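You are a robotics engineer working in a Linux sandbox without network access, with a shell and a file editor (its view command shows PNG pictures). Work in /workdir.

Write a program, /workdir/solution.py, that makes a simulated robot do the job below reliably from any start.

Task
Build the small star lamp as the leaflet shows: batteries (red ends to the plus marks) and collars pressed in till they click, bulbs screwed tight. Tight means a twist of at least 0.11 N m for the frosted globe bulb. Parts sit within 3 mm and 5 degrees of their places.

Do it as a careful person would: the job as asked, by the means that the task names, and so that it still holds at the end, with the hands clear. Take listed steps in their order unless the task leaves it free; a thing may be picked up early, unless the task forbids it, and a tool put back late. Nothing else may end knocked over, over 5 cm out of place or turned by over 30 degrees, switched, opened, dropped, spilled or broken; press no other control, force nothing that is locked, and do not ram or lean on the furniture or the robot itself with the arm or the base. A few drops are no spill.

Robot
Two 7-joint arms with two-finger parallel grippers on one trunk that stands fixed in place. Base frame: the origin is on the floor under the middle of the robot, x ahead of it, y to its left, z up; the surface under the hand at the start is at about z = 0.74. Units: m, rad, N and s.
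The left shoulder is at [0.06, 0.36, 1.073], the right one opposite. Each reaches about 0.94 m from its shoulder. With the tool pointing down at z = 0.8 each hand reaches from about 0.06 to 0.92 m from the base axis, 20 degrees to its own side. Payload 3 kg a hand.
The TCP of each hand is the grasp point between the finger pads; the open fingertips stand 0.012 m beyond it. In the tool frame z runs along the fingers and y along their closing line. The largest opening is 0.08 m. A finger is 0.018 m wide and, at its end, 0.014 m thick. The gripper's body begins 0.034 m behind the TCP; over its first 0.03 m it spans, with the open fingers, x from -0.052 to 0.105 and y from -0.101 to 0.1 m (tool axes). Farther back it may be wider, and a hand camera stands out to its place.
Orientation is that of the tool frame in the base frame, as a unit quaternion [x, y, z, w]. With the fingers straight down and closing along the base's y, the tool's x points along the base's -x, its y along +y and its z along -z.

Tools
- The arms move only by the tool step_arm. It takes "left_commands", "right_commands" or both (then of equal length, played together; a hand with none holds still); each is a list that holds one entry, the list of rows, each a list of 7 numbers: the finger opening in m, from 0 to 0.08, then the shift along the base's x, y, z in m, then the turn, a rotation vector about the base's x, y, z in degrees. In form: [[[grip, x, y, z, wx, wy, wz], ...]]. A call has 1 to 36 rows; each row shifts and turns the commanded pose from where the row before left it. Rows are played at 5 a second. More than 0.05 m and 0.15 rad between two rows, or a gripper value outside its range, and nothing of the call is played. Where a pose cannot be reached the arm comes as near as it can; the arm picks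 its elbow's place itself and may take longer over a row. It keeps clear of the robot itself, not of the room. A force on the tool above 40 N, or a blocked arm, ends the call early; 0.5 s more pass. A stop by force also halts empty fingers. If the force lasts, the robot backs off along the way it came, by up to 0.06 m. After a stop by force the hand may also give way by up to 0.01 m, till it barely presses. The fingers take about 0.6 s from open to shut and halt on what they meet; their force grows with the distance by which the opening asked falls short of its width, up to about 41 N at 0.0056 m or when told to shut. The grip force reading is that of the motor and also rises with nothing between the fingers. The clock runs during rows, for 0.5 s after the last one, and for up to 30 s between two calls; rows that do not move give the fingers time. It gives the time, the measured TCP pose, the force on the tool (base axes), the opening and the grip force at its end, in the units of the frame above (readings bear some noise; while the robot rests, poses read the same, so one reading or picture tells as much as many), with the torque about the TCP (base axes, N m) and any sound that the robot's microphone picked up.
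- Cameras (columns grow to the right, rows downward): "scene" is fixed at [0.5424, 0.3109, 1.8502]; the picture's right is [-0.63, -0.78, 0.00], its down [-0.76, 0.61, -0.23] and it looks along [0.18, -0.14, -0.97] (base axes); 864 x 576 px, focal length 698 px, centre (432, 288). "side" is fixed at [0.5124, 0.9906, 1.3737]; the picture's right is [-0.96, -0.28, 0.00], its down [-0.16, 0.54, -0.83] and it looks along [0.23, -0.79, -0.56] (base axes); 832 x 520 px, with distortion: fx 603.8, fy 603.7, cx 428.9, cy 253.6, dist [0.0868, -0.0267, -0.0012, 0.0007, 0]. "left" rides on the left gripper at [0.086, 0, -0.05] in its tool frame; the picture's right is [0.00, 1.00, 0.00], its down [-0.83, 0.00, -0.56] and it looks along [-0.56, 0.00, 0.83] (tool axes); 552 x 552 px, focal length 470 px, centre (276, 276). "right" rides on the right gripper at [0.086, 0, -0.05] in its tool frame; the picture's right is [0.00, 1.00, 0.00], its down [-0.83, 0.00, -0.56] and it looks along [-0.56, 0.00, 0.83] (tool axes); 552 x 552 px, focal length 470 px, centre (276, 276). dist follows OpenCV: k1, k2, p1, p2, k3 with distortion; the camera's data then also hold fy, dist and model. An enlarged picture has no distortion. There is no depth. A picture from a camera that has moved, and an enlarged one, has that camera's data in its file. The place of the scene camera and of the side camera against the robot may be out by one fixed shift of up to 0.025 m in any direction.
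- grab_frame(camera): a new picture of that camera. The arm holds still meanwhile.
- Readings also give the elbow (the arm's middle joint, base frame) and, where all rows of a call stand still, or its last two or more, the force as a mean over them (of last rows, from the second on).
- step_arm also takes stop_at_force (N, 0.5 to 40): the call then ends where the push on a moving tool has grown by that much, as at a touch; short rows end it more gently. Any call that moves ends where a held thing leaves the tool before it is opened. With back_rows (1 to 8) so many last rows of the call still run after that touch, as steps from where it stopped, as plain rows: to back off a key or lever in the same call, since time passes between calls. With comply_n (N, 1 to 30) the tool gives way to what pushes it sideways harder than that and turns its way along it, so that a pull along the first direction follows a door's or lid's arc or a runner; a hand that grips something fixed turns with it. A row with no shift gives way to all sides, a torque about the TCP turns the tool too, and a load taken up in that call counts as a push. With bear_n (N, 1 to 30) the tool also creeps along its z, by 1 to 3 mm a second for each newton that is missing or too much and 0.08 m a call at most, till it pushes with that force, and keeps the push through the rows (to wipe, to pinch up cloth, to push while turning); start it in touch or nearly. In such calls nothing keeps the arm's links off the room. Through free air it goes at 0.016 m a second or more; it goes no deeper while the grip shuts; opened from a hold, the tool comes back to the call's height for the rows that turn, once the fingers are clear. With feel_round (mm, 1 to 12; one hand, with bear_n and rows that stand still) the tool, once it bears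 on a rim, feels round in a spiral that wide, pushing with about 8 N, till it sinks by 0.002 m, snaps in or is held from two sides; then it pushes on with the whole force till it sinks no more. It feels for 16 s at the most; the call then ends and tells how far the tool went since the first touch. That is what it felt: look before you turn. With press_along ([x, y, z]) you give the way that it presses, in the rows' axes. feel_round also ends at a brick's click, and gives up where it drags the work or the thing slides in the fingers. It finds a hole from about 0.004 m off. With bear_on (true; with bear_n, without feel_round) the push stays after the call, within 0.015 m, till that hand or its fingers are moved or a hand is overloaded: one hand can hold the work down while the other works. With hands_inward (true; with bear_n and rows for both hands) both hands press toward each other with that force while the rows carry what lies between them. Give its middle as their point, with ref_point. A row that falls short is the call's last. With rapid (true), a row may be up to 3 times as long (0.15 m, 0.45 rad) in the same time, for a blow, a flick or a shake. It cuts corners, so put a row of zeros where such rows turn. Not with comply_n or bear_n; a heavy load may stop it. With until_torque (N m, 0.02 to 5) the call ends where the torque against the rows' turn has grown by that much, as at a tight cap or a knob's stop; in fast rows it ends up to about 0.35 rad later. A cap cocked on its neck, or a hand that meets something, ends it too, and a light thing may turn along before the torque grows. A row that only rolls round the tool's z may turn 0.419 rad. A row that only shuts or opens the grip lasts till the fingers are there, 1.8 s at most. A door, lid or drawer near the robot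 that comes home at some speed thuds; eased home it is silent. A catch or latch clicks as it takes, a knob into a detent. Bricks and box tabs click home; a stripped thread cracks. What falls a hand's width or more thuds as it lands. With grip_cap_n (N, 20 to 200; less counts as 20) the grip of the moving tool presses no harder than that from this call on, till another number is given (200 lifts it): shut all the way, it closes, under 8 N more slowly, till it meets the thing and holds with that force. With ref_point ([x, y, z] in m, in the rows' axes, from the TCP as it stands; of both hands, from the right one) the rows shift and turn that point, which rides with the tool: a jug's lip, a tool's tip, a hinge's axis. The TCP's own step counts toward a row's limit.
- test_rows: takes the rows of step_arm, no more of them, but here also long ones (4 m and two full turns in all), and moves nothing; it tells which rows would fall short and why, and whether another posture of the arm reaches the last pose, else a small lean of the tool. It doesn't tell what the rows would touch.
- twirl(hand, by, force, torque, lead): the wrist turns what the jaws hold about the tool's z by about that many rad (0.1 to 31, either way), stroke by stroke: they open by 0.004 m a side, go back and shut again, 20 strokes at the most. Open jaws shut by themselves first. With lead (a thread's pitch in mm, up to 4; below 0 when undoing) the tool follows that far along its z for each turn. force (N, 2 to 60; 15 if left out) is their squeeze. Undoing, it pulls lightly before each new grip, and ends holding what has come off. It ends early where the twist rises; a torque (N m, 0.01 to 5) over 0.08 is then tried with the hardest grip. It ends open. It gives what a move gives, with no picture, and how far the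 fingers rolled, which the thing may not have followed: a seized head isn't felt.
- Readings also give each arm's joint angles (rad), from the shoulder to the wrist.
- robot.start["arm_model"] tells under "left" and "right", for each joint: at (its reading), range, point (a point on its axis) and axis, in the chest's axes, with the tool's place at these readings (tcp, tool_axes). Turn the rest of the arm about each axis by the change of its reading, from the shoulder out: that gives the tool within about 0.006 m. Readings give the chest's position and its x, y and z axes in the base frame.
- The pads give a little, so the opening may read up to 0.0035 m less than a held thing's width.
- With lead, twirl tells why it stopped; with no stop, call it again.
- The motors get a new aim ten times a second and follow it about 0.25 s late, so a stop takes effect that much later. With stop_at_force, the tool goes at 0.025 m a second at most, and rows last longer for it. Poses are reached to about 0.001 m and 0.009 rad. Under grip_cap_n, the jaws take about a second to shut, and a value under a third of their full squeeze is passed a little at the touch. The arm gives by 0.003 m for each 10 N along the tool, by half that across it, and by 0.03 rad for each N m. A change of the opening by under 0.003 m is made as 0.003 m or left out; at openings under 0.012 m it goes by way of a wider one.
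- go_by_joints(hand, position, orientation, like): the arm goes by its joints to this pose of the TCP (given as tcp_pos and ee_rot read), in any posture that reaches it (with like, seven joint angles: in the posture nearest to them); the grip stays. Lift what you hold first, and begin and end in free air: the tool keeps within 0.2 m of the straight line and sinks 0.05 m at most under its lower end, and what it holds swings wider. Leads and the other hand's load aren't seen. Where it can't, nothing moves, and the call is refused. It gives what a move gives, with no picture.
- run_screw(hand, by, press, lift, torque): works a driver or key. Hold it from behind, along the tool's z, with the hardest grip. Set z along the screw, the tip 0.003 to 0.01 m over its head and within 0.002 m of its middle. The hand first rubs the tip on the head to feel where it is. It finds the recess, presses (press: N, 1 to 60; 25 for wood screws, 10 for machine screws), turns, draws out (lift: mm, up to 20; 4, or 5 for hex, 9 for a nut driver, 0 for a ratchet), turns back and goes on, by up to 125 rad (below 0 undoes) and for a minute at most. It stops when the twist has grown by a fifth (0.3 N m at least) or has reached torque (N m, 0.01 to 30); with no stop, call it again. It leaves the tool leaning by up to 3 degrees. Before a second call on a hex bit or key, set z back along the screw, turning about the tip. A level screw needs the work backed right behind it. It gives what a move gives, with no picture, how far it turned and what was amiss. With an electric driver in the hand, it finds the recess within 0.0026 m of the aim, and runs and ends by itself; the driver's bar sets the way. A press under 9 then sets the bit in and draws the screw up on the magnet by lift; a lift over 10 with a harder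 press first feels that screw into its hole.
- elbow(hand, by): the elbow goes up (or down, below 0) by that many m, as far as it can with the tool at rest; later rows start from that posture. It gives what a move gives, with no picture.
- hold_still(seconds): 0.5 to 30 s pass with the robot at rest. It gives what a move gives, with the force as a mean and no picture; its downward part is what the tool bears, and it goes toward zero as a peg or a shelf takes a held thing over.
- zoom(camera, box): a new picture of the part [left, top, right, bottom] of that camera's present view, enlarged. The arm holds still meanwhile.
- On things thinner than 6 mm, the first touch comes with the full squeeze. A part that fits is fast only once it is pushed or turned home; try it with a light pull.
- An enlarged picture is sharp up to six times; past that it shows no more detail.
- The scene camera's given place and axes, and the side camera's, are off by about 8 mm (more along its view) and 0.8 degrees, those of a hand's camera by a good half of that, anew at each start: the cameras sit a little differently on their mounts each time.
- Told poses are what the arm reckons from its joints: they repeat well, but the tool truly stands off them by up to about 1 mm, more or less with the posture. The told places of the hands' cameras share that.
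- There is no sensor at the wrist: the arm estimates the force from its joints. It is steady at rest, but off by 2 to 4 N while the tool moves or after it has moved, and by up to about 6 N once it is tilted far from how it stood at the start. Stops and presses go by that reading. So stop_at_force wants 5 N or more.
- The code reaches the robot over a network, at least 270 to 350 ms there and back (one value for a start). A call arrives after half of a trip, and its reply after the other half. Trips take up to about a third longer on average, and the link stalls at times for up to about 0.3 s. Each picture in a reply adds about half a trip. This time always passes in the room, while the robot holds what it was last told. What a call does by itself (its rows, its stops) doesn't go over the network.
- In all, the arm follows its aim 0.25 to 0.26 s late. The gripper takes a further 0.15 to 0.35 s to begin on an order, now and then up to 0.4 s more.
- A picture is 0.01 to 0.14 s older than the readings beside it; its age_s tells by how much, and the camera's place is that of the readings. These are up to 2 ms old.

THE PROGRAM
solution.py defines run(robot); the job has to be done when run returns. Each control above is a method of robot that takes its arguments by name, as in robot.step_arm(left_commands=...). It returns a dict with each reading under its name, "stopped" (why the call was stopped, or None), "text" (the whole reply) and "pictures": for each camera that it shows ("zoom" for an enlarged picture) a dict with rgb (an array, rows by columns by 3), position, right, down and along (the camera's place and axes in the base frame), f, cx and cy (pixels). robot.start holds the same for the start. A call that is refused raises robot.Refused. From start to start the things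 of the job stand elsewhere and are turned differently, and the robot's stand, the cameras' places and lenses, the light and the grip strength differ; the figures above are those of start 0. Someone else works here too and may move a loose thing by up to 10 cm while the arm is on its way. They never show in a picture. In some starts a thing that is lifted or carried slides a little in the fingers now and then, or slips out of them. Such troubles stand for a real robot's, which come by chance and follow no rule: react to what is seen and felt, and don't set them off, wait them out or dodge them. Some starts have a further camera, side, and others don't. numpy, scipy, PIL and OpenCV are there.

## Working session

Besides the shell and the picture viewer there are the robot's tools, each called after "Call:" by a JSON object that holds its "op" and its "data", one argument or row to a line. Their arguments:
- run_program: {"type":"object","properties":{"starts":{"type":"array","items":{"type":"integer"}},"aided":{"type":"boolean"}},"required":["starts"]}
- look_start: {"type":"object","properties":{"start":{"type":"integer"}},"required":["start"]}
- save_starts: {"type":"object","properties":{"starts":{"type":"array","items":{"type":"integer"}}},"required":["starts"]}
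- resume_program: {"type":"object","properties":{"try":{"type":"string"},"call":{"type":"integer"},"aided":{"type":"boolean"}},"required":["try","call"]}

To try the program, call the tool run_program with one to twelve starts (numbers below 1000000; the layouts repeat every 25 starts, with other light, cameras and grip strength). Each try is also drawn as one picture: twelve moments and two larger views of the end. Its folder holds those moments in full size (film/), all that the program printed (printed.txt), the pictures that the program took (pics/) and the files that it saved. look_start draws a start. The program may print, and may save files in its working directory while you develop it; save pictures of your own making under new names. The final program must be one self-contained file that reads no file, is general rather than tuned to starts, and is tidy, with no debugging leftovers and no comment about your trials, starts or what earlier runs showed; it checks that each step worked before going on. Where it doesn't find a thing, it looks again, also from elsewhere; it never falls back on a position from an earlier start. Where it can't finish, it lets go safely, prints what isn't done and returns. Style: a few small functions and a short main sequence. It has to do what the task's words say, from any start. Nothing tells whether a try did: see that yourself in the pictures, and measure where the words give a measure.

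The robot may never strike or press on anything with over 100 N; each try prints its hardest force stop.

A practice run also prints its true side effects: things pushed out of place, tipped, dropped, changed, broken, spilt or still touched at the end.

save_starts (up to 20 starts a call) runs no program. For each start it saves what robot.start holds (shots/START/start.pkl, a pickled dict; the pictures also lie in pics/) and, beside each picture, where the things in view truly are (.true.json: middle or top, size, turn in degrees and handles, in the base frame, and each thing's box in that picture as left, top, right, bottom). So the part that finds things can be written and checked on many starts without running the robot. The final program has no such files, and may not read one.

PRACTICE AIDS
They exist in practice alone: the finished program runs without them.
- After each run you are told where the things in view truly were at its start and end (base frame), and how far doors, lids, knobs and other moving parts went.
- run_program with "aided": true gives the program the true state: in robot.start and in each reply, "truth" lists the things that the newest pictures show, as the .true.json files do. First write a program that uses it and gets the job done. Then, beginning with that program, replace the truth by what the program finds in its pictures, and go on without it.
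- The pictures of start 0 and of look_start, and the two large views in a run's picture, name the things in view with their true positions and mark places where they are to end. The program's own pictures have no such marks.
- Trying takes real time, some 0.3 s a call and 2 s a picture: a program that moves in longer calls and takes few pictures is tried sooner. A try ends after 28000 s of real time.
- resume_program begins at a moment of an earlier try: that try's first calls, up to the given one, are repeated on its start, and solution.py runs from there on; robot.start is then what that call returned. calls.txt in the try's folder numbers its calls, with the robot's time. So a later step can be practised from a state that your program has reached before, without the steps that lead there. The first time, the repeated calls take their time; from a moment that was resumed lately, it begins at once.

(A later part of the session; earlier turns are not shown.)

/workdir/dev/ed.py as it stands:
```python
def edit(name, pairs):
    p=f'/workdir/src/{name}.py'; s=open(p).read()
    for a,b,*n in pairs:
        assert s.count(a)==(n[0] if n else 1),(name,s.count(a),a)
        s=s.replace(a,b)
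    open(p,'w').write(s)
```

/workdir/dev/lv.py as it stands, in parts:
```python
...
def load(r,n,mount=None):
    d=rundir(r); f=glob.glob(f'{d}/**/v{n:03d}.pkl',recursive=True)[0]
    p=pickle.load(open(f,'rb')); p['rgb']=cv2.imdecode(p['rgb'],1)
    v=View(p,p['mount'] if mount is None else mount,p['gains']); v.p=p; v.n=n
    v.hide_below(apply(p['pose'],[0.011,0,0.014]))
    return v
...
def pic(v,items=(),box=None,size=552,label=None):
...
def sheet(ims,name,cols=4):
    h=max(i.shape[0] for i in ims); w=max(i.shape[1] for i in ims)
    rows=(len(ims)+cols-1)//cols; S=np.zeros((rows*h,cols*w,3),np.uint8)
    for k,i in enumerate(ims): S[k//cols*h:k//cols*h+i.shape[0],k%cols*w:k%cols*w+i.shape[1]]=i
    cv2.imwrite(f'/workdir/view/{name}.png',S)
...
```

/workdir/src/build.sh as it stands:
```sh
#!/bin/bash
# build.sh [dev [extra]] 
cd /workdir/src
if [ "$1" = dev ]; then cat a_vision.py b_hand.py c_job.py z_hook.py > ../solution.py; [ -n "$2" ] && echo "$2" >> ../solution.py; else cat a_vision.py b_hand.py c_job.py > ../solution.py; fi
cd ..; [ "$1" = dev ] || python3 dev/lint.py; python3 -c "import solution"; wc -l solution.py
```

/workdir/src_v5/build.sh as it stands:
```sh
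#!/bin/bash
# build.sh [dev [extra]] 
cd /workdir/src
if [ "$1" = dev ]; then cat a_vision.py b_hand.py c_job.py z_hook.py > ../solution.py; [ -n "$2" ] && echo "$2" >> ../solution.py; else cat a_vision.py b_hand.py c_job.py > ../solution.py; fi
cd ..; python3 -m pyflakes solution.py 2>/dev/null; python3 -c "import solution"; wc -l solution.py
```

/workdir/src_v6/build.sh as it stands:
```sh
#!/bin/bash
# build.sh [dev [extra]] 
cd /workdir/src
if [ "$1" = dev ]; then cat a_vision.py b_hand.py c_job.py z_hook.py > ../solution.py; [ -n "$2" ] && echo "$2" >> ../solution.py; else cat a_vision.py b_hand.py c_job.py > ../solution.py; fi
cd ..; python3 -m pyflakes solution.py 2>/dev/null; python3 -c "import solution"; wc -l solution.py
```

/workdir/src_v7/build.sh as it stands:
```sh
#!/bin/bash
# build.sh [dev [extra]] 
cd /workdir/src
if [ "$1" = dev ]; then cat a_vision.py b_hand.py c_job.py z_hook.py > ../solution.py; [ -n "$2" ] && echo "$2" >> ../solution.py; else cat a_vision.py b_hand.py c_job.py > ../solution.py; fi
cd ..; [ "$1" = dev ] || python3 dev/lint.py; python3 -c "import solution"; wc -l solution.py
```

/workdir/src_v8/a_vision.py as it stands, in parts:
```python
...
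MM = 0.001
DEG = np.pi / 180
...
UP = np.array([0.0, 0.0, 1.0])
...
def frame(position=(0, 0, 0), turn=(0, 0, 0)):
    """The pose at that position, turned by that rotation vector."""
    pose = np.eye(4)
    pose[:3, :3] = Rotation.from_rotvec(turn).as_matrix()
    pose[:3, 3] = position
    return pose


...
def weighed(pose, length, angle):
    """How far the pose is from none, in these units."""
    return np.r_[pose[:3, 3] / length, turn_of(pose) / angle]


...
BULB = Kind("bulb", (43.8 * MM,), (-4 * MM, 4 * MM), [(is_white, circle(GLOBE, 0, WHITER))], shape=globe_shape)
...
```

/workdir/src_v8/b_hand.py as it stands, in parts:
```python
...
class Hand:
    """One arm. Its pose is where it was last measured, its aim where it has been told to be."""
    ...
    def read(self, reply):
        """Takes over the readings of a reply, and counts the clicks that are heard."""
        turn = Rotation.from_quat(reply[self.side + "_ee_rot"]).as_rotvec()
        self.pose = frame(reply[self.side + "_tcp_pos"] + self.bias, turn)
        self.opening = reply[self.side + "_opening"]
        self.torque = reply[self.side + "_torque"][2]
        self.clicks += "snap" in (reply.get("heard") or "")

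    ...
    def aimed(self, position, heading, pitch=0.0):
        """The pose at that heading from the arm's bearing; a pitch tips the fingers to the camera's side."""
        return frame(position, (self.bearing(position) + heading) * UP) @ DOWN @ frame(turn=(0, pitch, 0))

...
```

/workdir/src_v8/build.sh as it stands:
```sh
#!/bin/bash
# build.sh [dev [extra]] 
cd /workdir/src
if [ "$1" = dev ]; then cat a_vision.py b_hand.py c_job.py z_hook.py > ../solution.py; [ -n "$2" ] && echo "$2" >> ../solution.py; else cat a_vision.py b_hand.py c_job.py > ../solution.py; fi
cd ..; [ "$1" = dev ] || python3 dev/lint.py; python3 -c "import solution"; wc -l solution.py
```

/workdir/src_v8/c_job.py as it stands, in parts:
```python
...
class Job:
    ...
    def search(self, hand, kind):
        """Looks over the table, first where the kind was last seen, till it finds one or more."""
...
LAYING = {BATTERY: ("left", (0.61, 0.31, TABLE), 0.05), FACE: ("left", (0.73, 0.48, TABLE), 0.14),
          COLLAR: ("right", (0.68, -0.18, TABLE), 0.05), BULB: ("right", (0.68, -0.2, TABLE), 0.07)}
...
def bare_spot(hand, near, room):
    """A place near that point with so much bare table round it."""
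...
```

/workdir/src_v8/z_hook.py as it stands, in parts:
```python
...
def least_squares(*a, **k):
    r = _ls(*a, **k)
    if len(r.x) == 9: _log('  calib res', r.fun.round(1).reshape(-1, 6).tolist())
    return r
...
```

```bash
cd /workdir; echo ---13; grep -n -m1 'lay_face' runs/042_start13/log.txt; awk '/== fit_battery/{p=1} /== calibrate/{p=0} p' runs/042_start13/log.txt | cut -c1-200 | head -60; grep seated runs/042_start13/log.txt
```

```text
---13
53:[ 171.1 c84] == lay_face [] wall 347
[  15.6 c7] == fit_battery [0] wall 34
[  19.7 c9]   v4 sight battery [[639.4, -54.8, 753.0], [600.1, -68.0, 753.0]]
[  22.9 c11]   v5 sight battery [[599.3, -67.8, 753.0], [639.2, -54.4, 753.0]]
[  22.9 c11]   v5 close [639.2 -54.4 753.0] [0.0 0.0 -71.4] q 0.62 truth [0.639, -0.054, 0.753] yaw -72.0 tilt 5
[  28.9 c15]   v6 grasp held [-0.2 0.0 9.9] [0.4 -180.0 0.2] bias [-0.1 -0.2  1.3] op 0.0129 true-est [-0.4, -0.2, 0.0] yaw 0 tilt 5
[  28.9 c15]   DROP at row 3 of 8
[  35.2 c17] !!!! setback the battery slipped out of the fingers
[  41.2 c21]   v7 lamp [702.9 123.0 740.3] [0.0 0.0 0.4] q 0.98
[  79.8 c37]   v15 stray ('battery', '[687.5 17.5 751.0] [0.0 0.0 -72.0]', 'truth [0.688, 0.018, 0.747] yaw -78.0 tilt 140')
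[  79.8 c37]   grip [16.0 -2.0 9.0] [1.5 turn 0 w 13 lean 0 clear 1.7
[  88.1 c39]   v16 bare [0.61 0.31 0.74]
[  99.2 c44]      l [] [0.6832, 0.031, 0.8542] f [1.5, 1.3, 1.8] tq 0.02 op 0.0 the held thing left the tool; the commanded pose is now the measured one  
[  99.2 c44] !!!! setback the battery slipped out of the fingers
[ 103.3 c47]   v17 sight battery [[600.1, -68.3, 753.0], [696.6, -15.2, 753.0]]
[ 106.4 c49]   v18 sight battery [[698.0, -17.0, 747.1]]
[ 106.4 c49]   v18 close [698.0 -17.0 747.1] [0.0 0.0 -69.1] q 0.97 truth [0.698, -0.016, 0.747] yaw -69.0 tilt 149
[ 112.5 c53]   v19 grasp held [0.1 0.0 10.5] [-0.2 -179.7 0.2] bias [-0.1 -0.3  0.9] op 0.0129 true-est [-1.0, 0.3, -0.1] yaw 0 tilt 148
[ 115.6 c55]   v20 hold change [-0.0 -0.2 1.2] [-0.0 -0.0 -0.0] op 0.0129 q 0.49  true-est [-1.1, 0.4, -0.4] yaw 0 tilt 148
[ 115.6 c55]   v20 lamp [702.9 123.2 740.4] [0.0 0.0 0.4] q 0.79
[ 117.4 c57]   v21 hold change [0.0 0.0 1.3] [-0.0 0.0 0.0] op 0.0129 q 0.50  true-est [-0.4, -0.4, -0.2] yaw -0 tilt 148
[ 119.9 c58]      l [12] [0.7177, 0.1231, 0.7715] f [-1.5, -0.2, 3.1] tq 0.05 op 0.0129   
[ 119.9 c58]   set down off [-0.0 -0.1 5.4] [0.4 0.3 0.4]
[ 122.1 c59]      l [22] [0.7167, 0.1234, 0.7651] f [2.0, -0.4, 3.1] tq -0.05 op 0.0129 STOP snap 
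[ 123.5 c60]      l [12] [0.7168, 0.1234, 0.7651] f [-0.3, -1.1, 8.2] tq -0.08 op 0.0129   
[ 127.0 c62] == fit_battery [1] wall 250
[ 129.7 c64]   v22 sight battery [[600.1, -67.6, 753.0]]
[ 129.7 c64]   v22 close [600.1 -67.6 753.0] [0.0 0.0 -71.5] q 0.54 truth [0.6, -0.067, 0.753] yaw -72.0 tilt 9
[ 135.5 c68]   v23 grasp held [-0.1 0.0 9.9] [-0.2 179.9 -0.4] bias [0.1 0.3 1.2] op 0.0129 true-est [-0.6, -0.2, 0.0] yaw -0 tilt 9
[ 138.9 c70]   v24 hold change [0.0 -0.1 1.3] [-0.0 -0.0 -0.0] op 0.0129 q 0.54  true-est [-0.5, -0.4, -0.0] yaw 0 tilt 9
[ 138.9 c70]   v24 lamp [702.5 123.3 740.3] [0.0 0.0 0.4] q 0.93
[ 141.1 c72]   v25 hold change [-0.0 -0.1 1.3] [-0.0 0.0 -0.0] op 0.0129 q 0.55  true-est [-1.1, 0.6, -0.2] yaw -0 tilt 9
[ 143.6 c73]      l [12] [0.6881, 0.1233, 0.7713] f [2.6, -2.3, 2.2] tq -0.04 op 0.0129   
[ 143.6 c73]   set down off [-0.5 0.7 6.2] [-0.1 0.2 0.2]
[ 145.8 c74]      l [22] [0.6876, 0.1236, 0.7647] f [1.2, -1.0, 2.3] tq -0.04 op 0.0129 STOP snap 
[ 147.1 c75]      l [12] [0.6876, 0.1236, 0.7646] f [2.5, 0.1, 7.6] tq -0.13 op 0.0129   
[ 316.0 c152]   seated True [1.0 0.4 1.2] [-0.0 -0.3 -0.1] q 0.84
```

```bash
cd /workdir; echo ---14; grep -E 'stray|grip |setback' runs/042_start14/log.txt | cut -c1-210 | head -14; echo ---15; awk '/== fit_collar/{p=1} p' runs/042_start15/log.txt | grep -vE 'sight|lamp' | cut -c1-250 | awk '/can.t reach/{n++} n<2' | tail -32
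```

```text
---14
[  50.2 c27] !!!! setback the battery slipped out of the fingers
[  94.0 c47]   v20 stray ('battery', '[770.0 87.5 767.0] [0.0 0.0 -60.0]', 'truth [0.773, 0.086, 0.762] yaw -60.0 tilt 75')
[  94.0 c47]   grip [-16.0 2.0 6.0] [-1. turn 0 w 13 lean 0 clear -3.3
[ 108.9 c52] !!!! setback the fingers met something beside the battery
[ 159.0 c86] !!!! setback no battery is to be seen
[ 200.1 c104]   v43 stray ('battery', '[770.0 87.5 767.0] [0.0 0.0 -60.0]', 'truth [0.77, 0.086, 0.761] yaw -54.0 tilt 67')
[ 200.1 c104]   grip [-16.0 2.0 6.0] [-1. turn 0 w 13 lean 0 clear -3.0
[ 215.9 c109] !!!! setback the fingers met something beside the battery
[ 241.6 c126] !!!! setback no battery is to be seen
[ 283.2 c144]   v61 stray ('battery', '[770.0 87.5 767.0] [0.0 0.0 -60.0]', 'truth [0.77, 0.086, 0.761] yaw -54.0 tilt 67')
[ 283.2 c144]   grip [-16.0 2.0 6.0] [-1. turn 0 w 13 lean 0 clear -3.1
[ 298.1 c149] !!!! setback the fingers met something beside the battery
[ 325.2 c166] !!!! setback no battery is to be seen
[ 367.2 c184]   v79 stray ('battery', '[767.5 87.5 767.0] [0.0 0.0 -48.0]', 'truth [0.77, 0.086, 0.761] yaw -54.0 tilt 67')
---15
[ 550.3 c281]   v95 hold change [0.0 0.3 1.0] [0.0 -0.0 0.0] op 0.0295 q 0.64  true-est [-2.9, -1.2, -0.2] yaw 9 tilt 180
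[ 552.1 c283]   v96 hold change [0.0 0.3 1.0] [-0.0 0.0 0.0] op 0.0295 q 0.82  true-est [-2.8, -0.4, 0.1] yaw 9 tilt 180
[ 554.7 c284]      r [12] [0.7833, 0.0545, 0.79] f [-0.6, 0.7, 1.0] tq 0.08 op 0.0293   
[ 554.7 c284]   set down off [-0.2 -0.5 2.4] [-0.3 0.3 0.1]
[ 561.1 c288]      r [30] [0.7855, 0.055, 0.7983] f [-0.5, -0.3, 0.3] tq 0.06 op 0.0245 STOP  
[ 563.6 c289]      r [40] [0.7859, 0.0553, 0.7983] f [-1.4, -0.2, 5.6] tq 0.06 op 0.0245 the force on the tool passed its limit at 45 N (the readings are from after the stop); the commanded pose is n  
[ 570.9 c292]   grip [0.0 0.0 9.0] [-167. turn 210 w 30 lean 18 clear 1.7
[ 577.1 c294]   v98 bare [ 0.655 -0.178  0.74 ]
[ 590.9 c300]      r [8] [0.6561, -0.1763, 0.7611] f [0.5, 0.6, -0.7] tq 0.22 op 0.0293 STOP  
[ 594.1 c303]   v99 laid [655.2 -177.8 760.8] [-177.9 -27.0 -0.2] truth [0.653, -0.177, 0.747] yaw -150.0 tilt 180
[ 612.4 c308]      r [] [0.6576, -0.176, 0.8557] f [-0.7, 0.6, -1.7] tq -0.08 op 0.0293   ['right hand out of reach, approached as far as the arm can: row 27 (row 27: joint 6 at its end (1 is at the shoulder); sh']
[ 613.4 c309]      r [] [0.6582, -0.1764, 0.8546] f [-1.5, 0.6, -0.8] tq -0.01 op 0.0293   ['right hand out of reach, approached as far as the arm can: row 1 (row 1: joint 6 at its end (1 is at the shoulder); shor']
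[ 614.4 c310]      r [] [0.6583, -0.1764, 0.8527] f [-2.6, -0.9, -1.2] tq 0.16 op 0.0293   ['right hand out of reach, approached as far as the arm can: row 1 (row 1: joint 6 at its end (1 is at the shoulder); shor']
[ 614.4 c310] !!!! setback the right hand can't reach [ 0.655 -0.178  0.795]
[ 623.3 c312]      r [12] [0.6538, -0.1778, 0.7576] f [-0.7, 0.3, -0.1] tq 0.18 op 0.0293   
[ 644.7 c324]   v104 stray None
[ 665.3 c332]   v108 stray None
[ 671.3 c336]   v110 close [653.0 -179.4 747.0] [0.0 0.0 0.0] q 0.67 truth [0.655, -0.178, 0.747] yaw -149.0 tilt 180
[ 676.8 c340]   v111 grasp held [-3.0 0.0 10.6] [-0.3 163.0 -0.2] bias [-1.2 -1.1 -0.1] op 0.0293 true-est [-2.3, -0.8, 0.0] yaw 14 tilt 180
[ 680.0 c342]   v112 hold change [-0.0 0.3 1.4] [-0.0 -0.0 0.0] op 0.0293 q 0.74  true-est [-2.3, -0.5, -0.2] yaw 14 tilt 180
[ 682.0 c344]   v113 hold change [-0.0 0.2 1.5] [0.0 -0.0 0.0] op 0.0293 q 0.81  true-est [-2.2, -0.9, 0.3] yaw 14 tilt 180
[ 684.6 c345]      r [12] [0.7828, 0.0541, 0.7891] f [-1.9, 0.2, -1.7] tq 0.15 op 0.0293   
[ 684.6 c345]   set down off [0.1 -0.4 0.9] [-0.1 0.2 -0.1]
[ 690.8 c349]      r [30] [0.7854, 0.0544, 0.7983] f [-0.7, -0.4, -0.4] tq 0.08 op 0.0242 STOP  
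[ 693.3 c350]      r [40] [0.7861, 0.0543, 0.7983] f [-2.5, -1.7, 2.1] tq 0.08 op 0.0242 the force on the tool passed its limit at 44 N (the readings are from after the stop); the commanded pose is n  
[ 700.6 c353]   grip [0.0 0.0 9.0] [-167. turn 210 w 30 lean 18 clear 1.7
[ 706.9 c355]   v115 bare [ 0.658 -0.175  0.74 ]
[ 720.9 c361]      r [8] [0.6574, -0.1739, 0.7607] f [-0.8, -0.9, -1.2] tq 0.16 op 0.0293 STOP  
[ 724.0 c364]   v116 laid [656.7 -175.2 760.8] [177.8 27.2 0.4] truth [0.656, -0.174, 0.751] yaw -148.0 tilt 163
[ 741.9 c369]      r [] [0.659, -0.1722, 0.8562] f [-1.6, -0.4, -1.1] tq -0.08 op 0.0293   ['right hand out of reach, approached as far as the arm can: row 26 (row 26: joint 2, 7 at its end (1 is at the shoulder);']
[ 742.9 c370]      r [] [0.6594, -0.1712, 0.8549] f [-2.1, -0.2, 0.1] tq -0.02 op 0.0293   ['right hand out of reach, approached as far as the arm can: row 1 (row 1: joint 2, 7 at its end (1 is at the shoulder); s']
[ 743.9 c371]      r [] [0.6599, -0.1704, 0.854] f [-1.9, -0.4, -1.0] tq -0.07 op 0.0293   ['right hand out of reach, approached as far as the arm can: row 1 (row 1: joint 2, 7 at its end (1 is at the shoulder); s']
```

```bash
cd /workdir; cat > dev/ik.py <<'E'
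from lv import *
st=pickle.load(open(sorted(glob.glob('/workdir/shots/*/start.pkl'))[0],'rb')); M=st['arm_model']['right']
J=M['joints'] if 'joints' in M else M
def fk(q):
    T=np.eye(4)
    for j,a in zip(J,q):
        T=T@frame(j['point'])@frame(turn=np.array(j['axis'])*(a-j['at']))@frame(-np.array(j['point']))
    E=np.eye(4); E[:3,:3]=np.array(M['tool_axes']).T; E[:3,3]=M['tcp']
    return frame((0,0,1.073))@T@E
lo,hi=np.array([j['range'] for j in J]).T; q0=np.array([j['at'] for j in J])
h=Hand.__new__(Hand); h.sign=-1; h.shoulder=np.array([0.06,-0.36,1.073])
def ik(T,q):
    def e(q):
        D=np.linalg.inv(T)@fk(q); m=np.minimum(q-lo,hi-q)
        return np.r_[weighed(D,0.001,0.2*DEG), 3*np.maximum(0.5-m,0)**2*10, 0.05*(q-q0)]
    r=least_squares(e,q,max_nfev=60); m=np.minimum(r.x-lo,hi-r.x); return r.x,m.min(),m.argmin()+1,abs(r.fun[:6]).max()
if __name__=='__main__':
    print(lo,hi)
    for place in ((0.60,-0.2),(0.655,-0.178),(0.68,-0.18),(0.72,-0.16),(0.70,-0.08)):
        out=[]
        for hd in (180,160,140,120,100):
            q=q0.copy()
            for f in (0.3,0.6,1): q,m,j,err=ik(h.aimed(np.r_[place,0.765],hd*DEG*f,50*DEG*f),q)
            out.append(f'{hd}: {m:+.2f} j{j} e{err:.1f}')
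        print(place,' | '.join(out))
E
cd dev; python3 - <<'E'
import pickle,glob
st=pickle.load(open(sorted(glob.glob('/workdir/shots/*/start.pkl'))[0],'rb')); M=st['arm_model']['right']; print(type(M), list(M)[:8])
E
python3 ik.py; python3 - <<'E'
from lv import *
d='/workdir/runs/042_start14'
sheet([pic(load(d,n),box=(126,90,426,390),size=390) for n in (40,41,42,43)],'v',4)
E
awk '/c104\]/{p=1} /c112\]/{p=0} p' /workdir/runs/042_start14/log.txt | cut -c1-220
```

```text
<class 'dict'> ['at', 'range', 'point', 'axis', 'slides', 'tcp', 'tool_axes']
[ 200.1 c104]   v43 stray ('battery', '[770.0 87.5 767.0] [0.0 0.0 -60.0]', 'truth [0.77, 0.086, 0.761] yaw -54.0 tilt 67')
[ 200.1 c104]   grip [-16.0 2.0 6.0] [-1. turn 0 w 13 lean 0 clear -3.0
[ 208.2 c106]   v44 bare [0.61 0.31 0.74]
[ 215.9 c109]      l [18] [0.7652, 0.1039, 0.787] f [0.8, 2.8, 2.0] tq 0.05 op 0.022 STOP  
[ 215.9 c109] !!!! setback the fingers met something beside the batteryTraceback (most recent call last):
  File "/workdir/dev/ik.py", line 10, in <module>
    lo,hi=np.array([j['range'] for j in J]).T; q0=np.array([j['at'] for j in J])
                    ~^^^^^^^^^
TypeError: string indices must be integers, not 'str'
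```

```bash
cd /workdir/dev; sed -i "s/^J=M\['joints'\].*/J=[dict(at=a,range=r,point=p,axis=x) for a,r,p,x in zip(M['at'],M['range'],M['point'],M['axis'])]/" ik.py; python3 ik.py
```

```text
[-2.86234 -1.72788 -2.86234  0.10472 -2.86234 -0.57596 -3.64774] [2.86234 1.72788 2.86234 3.03687 2.86234 3.12414 2.07694]
(0.6, -0.2) 180: +0.07 j5 e0.9 | 160: +0.33 j5 e0.0 | 140: +0.82 j5 e0.0 | 120: +0.92 j4 e0.0 | 100: +1.04 j2 e0.0
(0.655, -0.178) 180: +0.15 j5 e0.5 | 160: +0.41 j5 e0.0 | 140: +0.92 j5 e0.0 | 120: +1.00 j2 e0.0 | 100: +0.92 j2 e0.0
(0.68, -0.18) 180: +0.18 j5 e0.4 | 160: +0.44 j5 e0.0 | 140: +0.97 j5 e0.0 | 120: +0.95 j2 e0.0 | 100: +0.87 j2 e0.0
(0.72, -0.16) 180: +0.25 j5 e0.2 | 160: +0.52 j5 e0.0 | 140: +0.90 j2 e0.0 | 120: +0.86 j2 e0.0 | 100: +0.77 j2 e0.0
(0.7, -0.08) 180: +0.27 j5 e0.2 | 160: +0.55 j5 e0.0 | 140: +0.88 j2 e0.0 | 120: +0.84 j2 e0.0 | 100: +0.74 j2 e0.0
```

View /workdir/view/v.png

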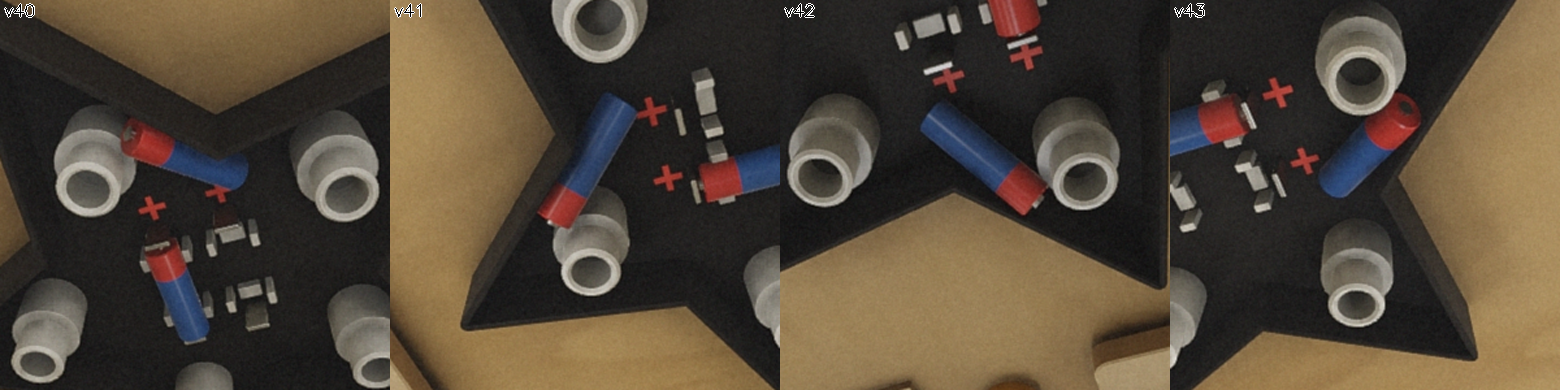

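```bash
cd /workdir; python3 - <<'E'
import sys; sys.path.insert(0,'/workdir/dev')
from ed import edit
edit('c_job',[
('''FINGER_PLAY = 4.5 * MM
''','''FINGER_PLAY = 4.5 * MM
TIPPING = 150 * DEG  # the heading at which the right wrist has room to pitch a collar over
'''),
('''place, heading=180 * DEG, pitch=0.0):''','''place, heading=TIPPING, pitch=0.0):'''),
('''COLLAR: 180 * DEG, BULB: turn}''','''COLLAR: TIPPING, BULB: turn}'''),
('''TABLE + 21 * MM], 180 * DEG)''','''TABLE + 21 * MM], TIPPING)'''),
('''        self.bulbs = {}  # "loose" or "turned", for each socket that holds a bulb
''','''        self.bulbs = {}  # "loose" or "turned", for each socket that holds a bulb
        self.groped = []  # where the fingers have reached for fallen parts
'''),
('''            awkward = 4 * abs(grip[2, 1]) + 0.5 * (width > 40)
            options.append((snags + off_middle + awkward, grip, turn * DEG, width * MM))
''','''            awkward = 4 * abs(grip[2, 1]) + 0.5 * (width > 40)
            repeats = sum(abs(weighed(np.linalg.inv(grip) @ old, 6 * MM, 20 * DEG)).max() < 1 for old in job.groped)
            options.append((snags + off_middle + awkward + 5 * repeats, grip, turn * DEG, width * MM))
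'''),
('''    place = bare_spot(hand, *LAYING[kind][1:])
    heading =''','''    job.groped += [grip, grip @ frame(turn=np.pi * UP)]
    place = bare_spot(hand, *LAYING[kind][1:])
    heading ='''),
('''        self.groped = []  # where the fingers have reached for fallen parts''','''        self.groped = []  # the grips that have been tried on fallen parts'''),
])
E
src/build.sh; src/build.sh dev "_S.update(drops=dict(battery=1,collar=2,face=1), span=(0.35,0.95), stop='draw_near', maxfail=16, peek=1)"
```

```text
unused set()
1417 solution.py
1530 solution.py
```

Call:
{"op": "run_program", "data": {
  "starts": [14,15,41,46,47,48],
  "aided": true
}}

```text
start 14: the program ran to its end; ended at 1031 s after 506 calls; force stops 0; side effects: none; picture: runs/043_start14/film.png
truly, at the start (base frame, m): black star pan middle [0.797, 0.148, 0.762], turned -94.0 degrees; copper star face middle [0.777, 0.462, 0.753], turned -83.0 degrees; blue battery middle [0.63, -0.048, 0.753], turned -89.0 degrees; blue battery middle [0.671, -0.047, 0.753], turned -89.0 degrees; brass collar middle [0.728, -0.06, 0.747], turned -102.0 degrees; brass collar middle [0.729, -0.131, 0.747], turned -85.0 degrees; brass collar middle [0.731, -0.199, 0.747], turned -110.0 degrees; brass collar middle [0.592, -0.132, 0.747], turned -67.0 degrees; brass collar middle [0.673, -0.199, 0.747], turned -60.0 degrees; frosted globe bulb middle [0.866, -0.062, 0.773], turned -92.0 degrees; frosted globe bulb middle [0.863, -0.13, 0.773], turned -92.0 degrees; frosted globe bulb middle [0.861, -0.198, 0.773], turned -92.0 degrees; frosted globe bulb middle [0.801, -0.093, 0.773], turned -92.0 degrees; frosted globe bulb middle [0.798, -0.161, 0.773], turned -92.0 degrees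; gingerbread fence middle [0.699, -0.397, 0.77], turned -90.0 degrees; flat-topped fir biscuit middle [0.749, -0.402, 0.785], turned -90.0 degrees
truly, at the end (base frame, m): black star pan middle [0.673, 0.146, 0.762], turned -86.0 degrees; copper star face middle [0.649, 0.151, 0.779], turned 58.0 degrees; blue battery middle [0.675, 0.146, 0.756], turned -85.0 degrees; blue battery middle [0.646, 0.144, 0.756], turned -85.0 degrees; brass collar middle [0.597, 0.183, 0.777], turned 60.0 degrees; brass collar middle [0.689, 0.076, 0.777], turned 20.0 degrees; brass collar middle [0.734, 0.15, 0.777], turned -86.0 degrees; brass collar middle [0.604, 0.097, 0.777], turned -47.0 degrees; brass collar middle [0.678, 0.217, 0.777], turned -32.0 degrees; frosted globe bulb middle [0.866, -0.062, 0.773], turned -92.0 degrees; frosted globe bulb middle [0.863, -0.13, 0.773], turned -92.0 degrees; frosted globe bulb middle [0.861, -0.198, 0.773], turned -92.0 degrees; frosted globe bulb middle [0.801, -0.093, 0.773], turned -92.0 degrees; frosted globe bulb middle [0.798, -0.161, 0.773], turned -92.0 degrees; gingerbread fence middle [0.699, -0.397, 0.77], turned -90.0 degrees; pointed fir biscuit middle [0.749, -0.498, 0.791], turned -90.0 degrees
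fit_battery: the battery slipped out of the fingers
gather: the left hand can't reach [0.752 0.124 0.784]
fit_battery: no battery is to be seen
gather: the fingers missed the battery
fit_battery: no battery is to be seen
gather: the battery slipped out of the fingers
fit_battery: no battery is to be seen
lay_face: the face slipped out of the fingers
lay_face: the face slipped out of the fingers
fit_collar: the collar slipped out of the fingers
fit_collar: the collar slipped out of the fingers
Not done: bulbs (dev stop).

start 15: the program ran to its end; ended at 1211 s after 581 calls; force stops 3, the hardest at 45 N; side effects: none; picture: runs/043_start15/film.png
truly, at the start (base frame, m): black star pan middle [0.769, 0.124, 0.762], turned -86.0 degrees; copper star face middle [0.812, 0.417, 0.753], turned -97.0 degrees; blue battery middle [0.587, -0.062, 0.753], turned -87.0 degrees; blue battery middle [0.628, -0.06, 0.753], turned -87.0 degrees; brass collar middle [0.732, -0.071, 0.747], turned -71.0 degrees; brass collar middle [0.707, -0.138, 0.747], turned -82.0 degrees; brass collar middle [0.72, -0.192, 0.747], turned -61.0 degrees; brass collar middle [0.587, -0.149, 0.747], turned -84.0 degrees; brass collar middle [0.65, -0.256, 0.747], turned -106.0 degrees; frosted globe bulb middle [0.869, -0.07, 0.773], turned -73.0 degrees; frosted globe bulb middle [0.888, -0.136, 0.773], turned -73.0 degrees; frosted globe bulb middle [0.908, -0.201, 0.773], turned -73.0 degrees; frosted globe bulb middle [0.817, -0.121, 0.773], turned -73.0 degrees; frosted globe bulb middle [0.837, -0.186, 0.773], turned -73.0 degrees; battery rest middle [0.608, -0.06, 0.744], turned -87.0 degrees; gingerbread fence middle [0.699, -0.397, 0.77], turned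 -90.0 degrees
truly, at the end (base frame, m): black star pan middle [0.673, 0.145, 0.762], turned -85.0 degrees; copper star face middle [0.672, 0.145, 0.779], turned -85.0 degrees; blue battery middle [0.646, 0.142, 0.756], turned -85.0 degrees; blue battery middle [0.675, 0.145, 0.756], turned -85.0 degrees; brass collar middle [0.734, 0.15, 0.777], turned 173.0 degrees; brass collar middle [0.605, 0.095, 0.777], turned -66.0 degrees; brass collar middle [0.69, 0.075, 0.777], turned -44.0 degrees; brass collar middle [0.597, 0.182, 0.777], turned -65.0 degrees; brass collar middle [0.677, 0.216, 0.777], turned -73.0 degrees; frosted globe bulb middle [0.869, -0.07, 0.773], turned -73.0 degrees; frosted globe bulb middle [0.888, -0.136, 0.773], turned -73.0 degrees; frosted globe bulb middle [0.908, -0.201, 0.773], turned -73.0 degrees; frosted globe bulb middle [0.817, -0.121, 0.773], turned -73.0 degrees; frosted globe bulb middle [0.837, -0.186, 0.773], turned -73.0 degrees; gingerbread fence middle [0.699, -0.397, 0.77], turned -90.0 degrees; flat-topped fir biscuit middle [0.749, -0.402, 0.785], turned -90.0 degrees
fit_battery: the battery slipped out of the fingers
lay_face: the face slipped out of the fingers
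fit_collar: the collar slipped out of the fingers
fit_collar: the right hand was stopped on its way
fit_collar: no collar is to be seen
fit_collar: no collar is to be seen
fit_collar: no collar is to be seen
fit_collar: the collar did not click, and has been turned over
Not done: bulbs (dev stop).

start 41: the program ran to its end; ended at 703 s after 352 calls; force stops 5, the hardest at 40 N; side effects: none; picture: runs/043_start41/film.png
truly, at the start (base frame, m): black star pan middle [0.734, 0.127, 0.762], turned -92.0 degrees; copper star face middle [0.765, 0.481, 0.753], turned -102.0 degrees; blue battery middle [0.638, -0.078, 0.753], turned -79.0 degrees; blue battery middle [0.679, -0.07, 0.753], turned -79.0 degrees; brass collar middle [0.746, -0.058, 0.747], turned -100.0 degrees; brass collar middle [0.745, -0.132, 0.747], turned -90.0 degrees; brass collar middle [0.707, -0.207, 0.747], turned -64.0 degrees; brass collar middle [0.617, -0.154, 0.747], turned -90.0 degrees; brass collar middle [0.618, -0.21, 0.747], turned -107.0 degrees; frosted globe bulb middle [0.883, -0.092, 0.773], turned -92.0 degrees; frosted globe bulb middle [0.881, -0.16, 0.773], turned -92.0 degrees; frosted globe bulb middle [0.88, -0.228, 0.773], turned -92.0 degrees; frosted globe bulb middle [0.818, -0.124, 0.773], turned -92.0 degrees; frosted globe bulb middle [0.816, -0.192, 0.773], turned -92.0 degrees; gingerbread fence middle [0.699, -0.397, 0.77], turned -90.0 degrees; flat-topped fir biscuit middle [0.749, -0.402, 0.785], turned -90.0 degrees
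truly, at the end (base frame, m): black star pan middle [0.733, 0.127, 0.762], turned -92.0 degrees; copper star face middle [0.765, 0.481, 0.753], turned -102.0 degrees; blue battery middle [0.735, 0.127, 0.756], turned -92.0 degrees; blue battery middle [0.682, 0.097, 0.752], turned -74.0 degrees; brass collar middle [0.746, -0.058, 0.747], turned -100.0 degrees; brass collar middle [0.745, -0.132, 0.747], turned -90.0 degrees; brass collar middle [0.707, -0.207, 0.747], turned -64.0 degrees; brass collar middle [0.617, -0.154, 0.747], turned -90.0 degrees; brass collar middle [0.618, -0.21, 0.747], turned -107.0 degrees; frosted globe bulb middle [0.883, -0.092, 0.773], turned -92.0 degrees; frosted globe bulb middle [0.881, -0.16, 0.773], turned -92.0 degrees; frosted globe bulb middle [0.88, -0.228, 0.773], turned -92.0 degrees; frosted globe bulb middle [0.818, -0.124, 0.773], turned -92.0 degrees; frosted globe bulb middle [0.816, -0.192, 0.773], turned -92.0 degrees; gingerbread man middle [0.699, -0.5, 0.785], turned -90.0 degrees; gingerbread fence middle [0.699, -0.397, 0.77], turned -90.0 degrees
fit_battery: the battery slipped out of the fingers
gather: the fingers met something beside the battery
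fit_battery: no battery is to be seen
gather: the left hand can't reach [0.686 0.101 0.784]
fit_battery: no battery is to be seen
gather: the left hand was stopped on its way
fit_battery: no battery is to be seen
gather: the left hand was stopped on its way
fit_battery: no battery is to be seen
gather: the left hand was stopped on its way
fit_battery: no battery is to be seen
gather: the left hand was stopped on its way
fit_battery: no battery is to be seen
gather: the left hand was stopped on its way
fit_battery: no battery is to be seen
gather: the fingers met something beside the battery
dev: too many setbacks

start 46: the program ran to its end; ended at 711 s after 362 calls; force stops 0; side effects: none; picture: runs/043_start46/film.png
truly, at the start (base frame, m): black star pan middle [0.812, 0.126, 0.762], turned -93.0 degrees; copper star face middle [0.734, 0.423, 0.753], turned -80.0 degrees; blue battery middle [0.6, -0.031, 0.753], turned -61.0 degrees; blue battery middle [0.637, -0.011, 0.753], turned -61.0 degrees; brass collar middle [0.712, -0.073, 0.747], turned -108.0 degrees; brass collar middle [0.721, -0.141, 0.747], turned -65.0 degrees; brass collar middle [0.709, -0.232, 0.747], turned -95.0 degrees; brass collar middle [0.639, -0.112, 0.747], turned -90.0 degrees; brass collar middle [0.606, -0.172, 0.747], turned -109.0 degrees; frosted globe bulb middle [0.876, -0.097, 0.773], turned -95.0 degrees; frosted globe bulb middle [0.87, -0.165, 0.773], turned -95.0 degrees; frosted globe bulb middle [0.865, -0.233, 0.773], turned -95.0 degrees; frosted globe bulb middle [0.809, -0.126, 0.773], turned -95.0 degrees; frosted globe bulb middle [0.804, -0.194, 0.773], turned -95.0 degrees; gingerbread fence middle [0.699, -0.397, 0.77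], turned -90.0 degrees; flat-topped fir biscuit middle [0.749, -0.402, 0.785], turned -90.0 degrees
truly, at the end (base frame, m): black star pan middle [0.675, 0.147, 0.762], turned -85.0 degrees; copper star face middle [0.666, 0.135, 0.779], turned -157.0 degrees; blue battery middle [0.647, 0.144, 0.756], turned -85.0 degrees; blue battery middle [0.677, 0.147, 0.756], turned -85.0 degrees; brass collar middle [0.736, 0.153, 0.777], turned 12.0 degrees; brass collar middle [0.598, 0.183, 0.777], turned -41.0 degrees; brass collar middle [0.678, 0.218, 0.777], turned -61.0 degrees; brass collar middle [0.607, 0.097, 0.777], turned 6.0 degrees; brass collar middle [0.691, 0.078, 0.777], turned -93.0 degrees; frosted globe bulb middle [0.876, -0.097, 0.773], turned -95.0 degrees; frosted globe bulb middle [0.87, -0.165, 0.773], turned -95.0 degrees; frosted globe bulb middle [0.865, -0.233, 0.773], turned -95.0 degrees; frosted globe bulb middle [0.809, -0.126, 0.773], turned -95.0 degrees; frosted globe bulb middle [0.804, -0.194, 0.773], turned -95.0 degrees; gingerbread man middle [0.699, -0.5, 0.785], turned -90.0 degrees; gingerbread fence middle [0.699, -0.397, 0.77], turned -90.0 degrees
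fit_battery: the battery slipped out of the fingers
lay_face: the face slipped out of the fingers
fit_collar: the collar slipped out of the fingers
fit_collar: the collar slipped out of the fingers
Not done: bulbs (dev stop).

start 47: the program ran to its end; ended at 661 s after 319 calls; force stops 0; side effects: none; picture: runs/043_start47/film.png
truly, at the start (base frame, m): black star pan middle [0.781, 0.153, 0.762], turned -94.0 degrees; copper star face middle [0.83, 0.462, 0.753], turned -93.0 degrees; blue battery middle [0.609, -0.07, 0.753], turned -71.0 degrees; blue battery middle [0.648, -0.057, 0.753], turned -70.0 degrees; brass collar middle [0.731, -0.047, 0.747], turned -105.0 degrees; brass collar middle [0.735, -0.12, 0.747], turned -81.0 degrees; brass collar middle [0.724, -0.242, 0.747], turned -111.0 degrees; brass collar middle [0.588, -0.152, 0.747], turned -77.0 degrees; brass collar middle [0.677, -0.141, 0.747], turned -122.0 degrees; frosted globe bulb middle [0.864, -0.076, 0.773], turned -69.0 degrees; frosted globe bulb middle [0.889, -0.14, 0.773], turned -69.0 degrees; frosted globe bulb middle [0.913, -0.203, 0.773], turned -69.0 degrees; frosted globe bulb middle [0.817, -0.131, 0.773], turned -69.0 degrees; frosted globe bulb middle [0.841, -0.194, 0.773], turned -69.0 degrees; gingerbread fence middle [0.699, -0.397, 0.77], turned -90.0 degrees; battery rest middle [0.628, -0.063, 0.744], turned -71.0 degrees
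truly, at the end (base frame, m): black star pan middle [0.675, 0.146, 0.762], turned -86.0 degrees; copper star face middle [0.664, 0.157, 0.779], turned -14.0 degrees; blue battery middle [0.648, 0.144, 0.756], turned -86.0 degrees; blue battery middle [0.677, 0.146, 0.756], turned -86.0 degrees; brass collar middle [0.606, 0.098, 0.777], turned -89.0 degrees; brass collar middle [0.6, 0.185, 0.777], turned -56.0 degrees; brass collar middle [0.69, 0.077, 0.777], turned -87.0 degrees; brass collar middle [0.68, 0.217, 0.777], turned -57.0 degrees; brass collar middle [0.736, 0.15, 0.777], turned -105.0 degrees; frosted globe bulb middle [0.864, -0.076, 0.773], turned -69.0 degrees; frosted globe bulb middle [0.889, -0.14, 0.773], turned -69.0 degrees; frosted globe bulb middle [0.913, -0.203, 0.773], turned -69.0 degrees; frosted globe bulb middle [0.817, -0.131, 0.773], turned -69.0 degrees; frosted globe bulb middle [0.841, -0.194, 0.773], turned -69.0 degrees; gingerbread man middle [0.699, -0.5, 0.785], turned -90.0 degrees; gingerbread fence middle [0.699, -0.397, 0.77], turned -90.0 degrees
fit_battery: the battery slipped out of the fingers
lay_face: the face slipped out of the fingers
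fit_collar: the collar slipped out of the fingers
fit_collar: the collar is no longer where it was
Not done: bulbs (dev stop).

start 48: the program ran to its end; ended at 1749 s after 807 calls; force stops 3, the hardest at 47 N; side effects: none; picture: runs/043_start48/film.png
truly, at the start (base frame, m): black star pan middle [0.795, 0.155, 0.762], turned -94.0 degrees; copper star face middle [0.806, 0.452, 0.753], turned -84.0 degrees; blue battery middle [0.595, -0.042, 0.753], turned -102.0 degrees; blue battery middle [0.635, -0.051, 0.753], turned -102.0 degrees; brass collar middle [0.701, -0.057, 0.747], turned -118.0 degrees; brass collar middle [0.74, -0.118, 0.747], turned -89.0 degrees; brass collar middle [0.609, -0.124, 0.747], turned -76.0 degrees; brass collar middle [0.741, -0.2, 0.747], turned -86.0 degrees; brass collar middle [0.639, -0.222, 0.747], turned -81.0 degrees; frosted globe bulb middle [0.867, -0.061, 0.773], turned -85.0 degrees; frosted globe bulb middle [0.873, -0.129, 0.773], turned -85.0 degrees; frosted globe bulb middle [0.879, -0.197, 0.773], turned -85.0 degrees; frosted globe bulb middle [0.806, -0.101, 0.773], turned -85.0 degrees; frosted globe bulb middle [0.812, -0.168, 0.773], turned -85.0 degrees; battery rest middle [0.615, -0.046, 0.744], turned -102.0 degrees; gingerbread fence middle [0.699, -0.397, 0.77], turned -90.0 degrees
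truly, at the end (base frame, m): black star pan middle [0.674, 0.146, 0.762], turned -85.0 degrees; copper star face middle [0.663, 0.156, 0.779], turned -13.0 degrees; blue battery middle [0.647, 0.143, 0.756], turned -85.0 degrees; blue battery middle [0.676, 0.146, 0.756], turned -85.0 degrees; brass collar middle [0.678, 0.217, 0.777], turned -133.0 degrees; brass collar middle [0.605, 0.096, 0.777], turned -64.0 degrees; brass collar middle [0.69, 0.077, 0.777], turned -65.0 degrees; brass collar middle [0.598, 0.183, 0.777], turned -54.0 degrees; brass collar middle [0.735, 0.151, 0.777], turned -58.0 degrees; frosted globe bulb middle [0.867, -0.061, 0.773], turned -85.0 degrees; frosted globe bulb middle [0.873, -0.129, 0.773], turned -85.0 degrees; frosted globe bulb middle [0.879, -0.197, 0.773], turned -85.0 degrees; frosted globe bulb middle [0.806, -0.101, 0.773], turned -85.0 degrees; frosted globe bulb middle [0.812, -0.168, 0.773], turned -85.0 degrees; gingerbread man middle [0.699, -0.5, 0.785], turned -90.0 degrees; gingerbread fence middle [0.699, -0.397, 0.77], turned -90.0 degrees
fit_battery: the battery slipped out of the fingers
lay_face: the face slipped out of the fingers
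fit_collar: the collar slipped out of the fingers
fit_collar: the fingers met something beside the collar
fit_collar: the collar is no longer where it was
fit_collar: no collar is to be seen
fit_collar: no collar is to be seen
fit_collar: no collar is to be seen
fit_collar: the collar did not click, and has been turned over
fit_collar: the collar is no longer where it was
fit_collar: the collar slipped out of the fingers
fit_collar: the collar did not click, and has been turned over
Not done: bulbs (dev stop).
```

```bash
cd /workdir; grep -E 'stray|grip |setback|      l ' runs/043_start41/log.txt | grep -v 'no battery' | awk '/slipped/{p=1} p' | cut -c1-200 | head -22; echo; grep -B4 -m1 'stopped on its way' runs/043_start15/log.txt | cut -c1-230; echo;  grep -B3 -m1 "can't reach" runs/043_start14/log.txt | cut -c1-230; cd dev; python3 - <<'E'
from lv import *
import re
d='/workdir/runs/043_start41'
n=int(re.search(r"v(\d+) stray \(", open(d+'/log.txt').read()).group(1))
sheet([pic(load(d,k),box=(126,90,426,390),size=350) for k in range(n-3,n+1)],'v',4)
E
```

```text
[  34.5 c17] !!!! setback the battery slipped out of the fingers
[  77.0 c37]   v15 stray ('battery', '[682.5 97.5 755.0] [0.0 0.0 -72.0]', 'truth [0.683, 0.097, 0.752] yaw -74.0 tilt 122')
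[  77.0 c37]   grip [-16.0 0.0 6.0] [-1. turn 0 w 13 lean 0 clear -3.4
[  91.5 c42]      l [18] [0.6777, 0.1123, 0.7795] f [0.4, 0.4, -0.8] tq 0.33 op 0.0221 STOP  
[  91.5 c42] !!!! setback the fingers met something beside the battery
[ 110.3 c56]      l [12] [0.7356, 0.1263, 0.7713] f [0.1, 0.1, 2.8] tq 0.21 op 0.0129   
[ 112.4 c57]      l [22] [0.7351, 0.1263, 0.7649] f [2.7, 0.4, 0.1] tq 0.25 op 0.0129 STOP snap 
[ 113.6 c58]      l [12] [0.7351, 0.1264, 0.7649] f [1.9, 0.4, 7.0] tq 0.23 op 0.0129   
[ 180.0 c94]   v38 stray ('battery', '[682.5 97.5 755.0] [0.0 0.0 -72.0]', 'truth [0.682, 0.097, 0.752] yaw -74.0 tilt 122')
[ 180.0 c94]   grip [-2.0 4.0 9.0] [-127 turn 90 w 49 lean 0 clear -3.0
[ 194.9 c100] !!!! setback the left hand can't reach [0.686 0.101 0.784]
[ 264.6 c135]   v56 stray ('battery', '[682.5 97.5 755.0] [0.0 0.0 -72.0]', 'truth [0.682, 0.097, 0.752] yaw -74.0 tilt 122')
[ 264.6 c135]   grip [-0.0 -2.0 6.0] [0.2 turn 0 w 13 lean 0 clear -6.5
[ 278.1 c139]      l [] [0.6818, 0.0966, 0.797] f [-0.5, 2.1, 2.1] tq 0.2 op 0.0224 the force on the tool passed its limit at 40 N (the readings are from after the stop); the commanded pose is n  
[ 278.1 c139] !!!! setback the left hand was stopped on its way
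[ 344.3 c174]   v74 stray ('battery', '[682.5 97.5 755.0] [0.0 0.0 -72.0]', 'truth [0.682, 0.097, 0.752] yaw -74.0 tilt 122')
[ 344.3 c174]   grip [8.0 -2.0 6.0] [1.0  turn 0 w 13 lean 0 clear -7.0
[ 358.2 c178]      l [] [0.6835, 0.0892, 0.797] f [0.7, 0.5, 1.7] tq 0.14 op 0.0224 the force on the tool passed its limit at 40 N (the readings are from after the stop); the commanded pose is n  
[ 358.2 c178] !!!! setback the left hand was stopped on its way
[ 423.0 c213]   v92 stray ('battery', '[682.5 97.5 755.0] [0.0 0.0 -72.0]', 'truth [0.682, 0.097, 0.752] yaw -74.0 tilt 122')
[ 423.0 c213]   grip [16.0 2.0 6.0] [1.4  turn 0 w 13 lean 0 clear -8.0
[ 436.5 c217]      l [] [0.6901, 0.0821, 0.7969] f [-0.8, 3.2, 4.6] tq 0.26 op 0.0224 the force on the tool passed its limit at 40 N (the readings are from after the stop); the commanded pose is n  

[ 490.9 c230]   v77 laid [652.9 -180.9 755.0] [-178.7 20.7 -0.4] truth [0.652, -0.179, 0.747] yaw -52.0 tilt 180
[ 511.3 c236]      r [8] [0.6568, -0.1801, 0.7644] f [-2.2, 0.0, 2.2] tq 0.13 op 0.0295 STOP  
[ 514.5 c239]   v78 laid [656.1 -181.4 764.7] [157.5 -18.5 72.8] truth [0.665, -0.164, 0.756] yaw 79.0 tilt 90
[ 519.5 c241]      r [] [0.663, -0.1826, 0.7824] f [-0.9, -0.2, -1.4] tq 0.07 op 0.0386 the force on the tool passed its limit at 40 N (the readings are from after the stop); the commanded pose is n  
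[ 519.5 c241] !!!! setback the right hand was stopped on its way

[  98.2 c47]   v20 stray ('battery', '[752.5 122.5 755.0] [0.0 0.0 -72.0]', 'truth [0.753, 0.121, 0.752] yaw -67.0 tilt 141')
[  98.2 c47]   grip [-2.0 -0.0 9.0] [-12 turn 90 w 49 lean 0 clear -1.2
[ 106.8 c49]   v21 bare [0.61 0.31 0.74]
[ 113.5 c53] !!!! setback the left hand can't reach [0.752 0.124 0.784]
```

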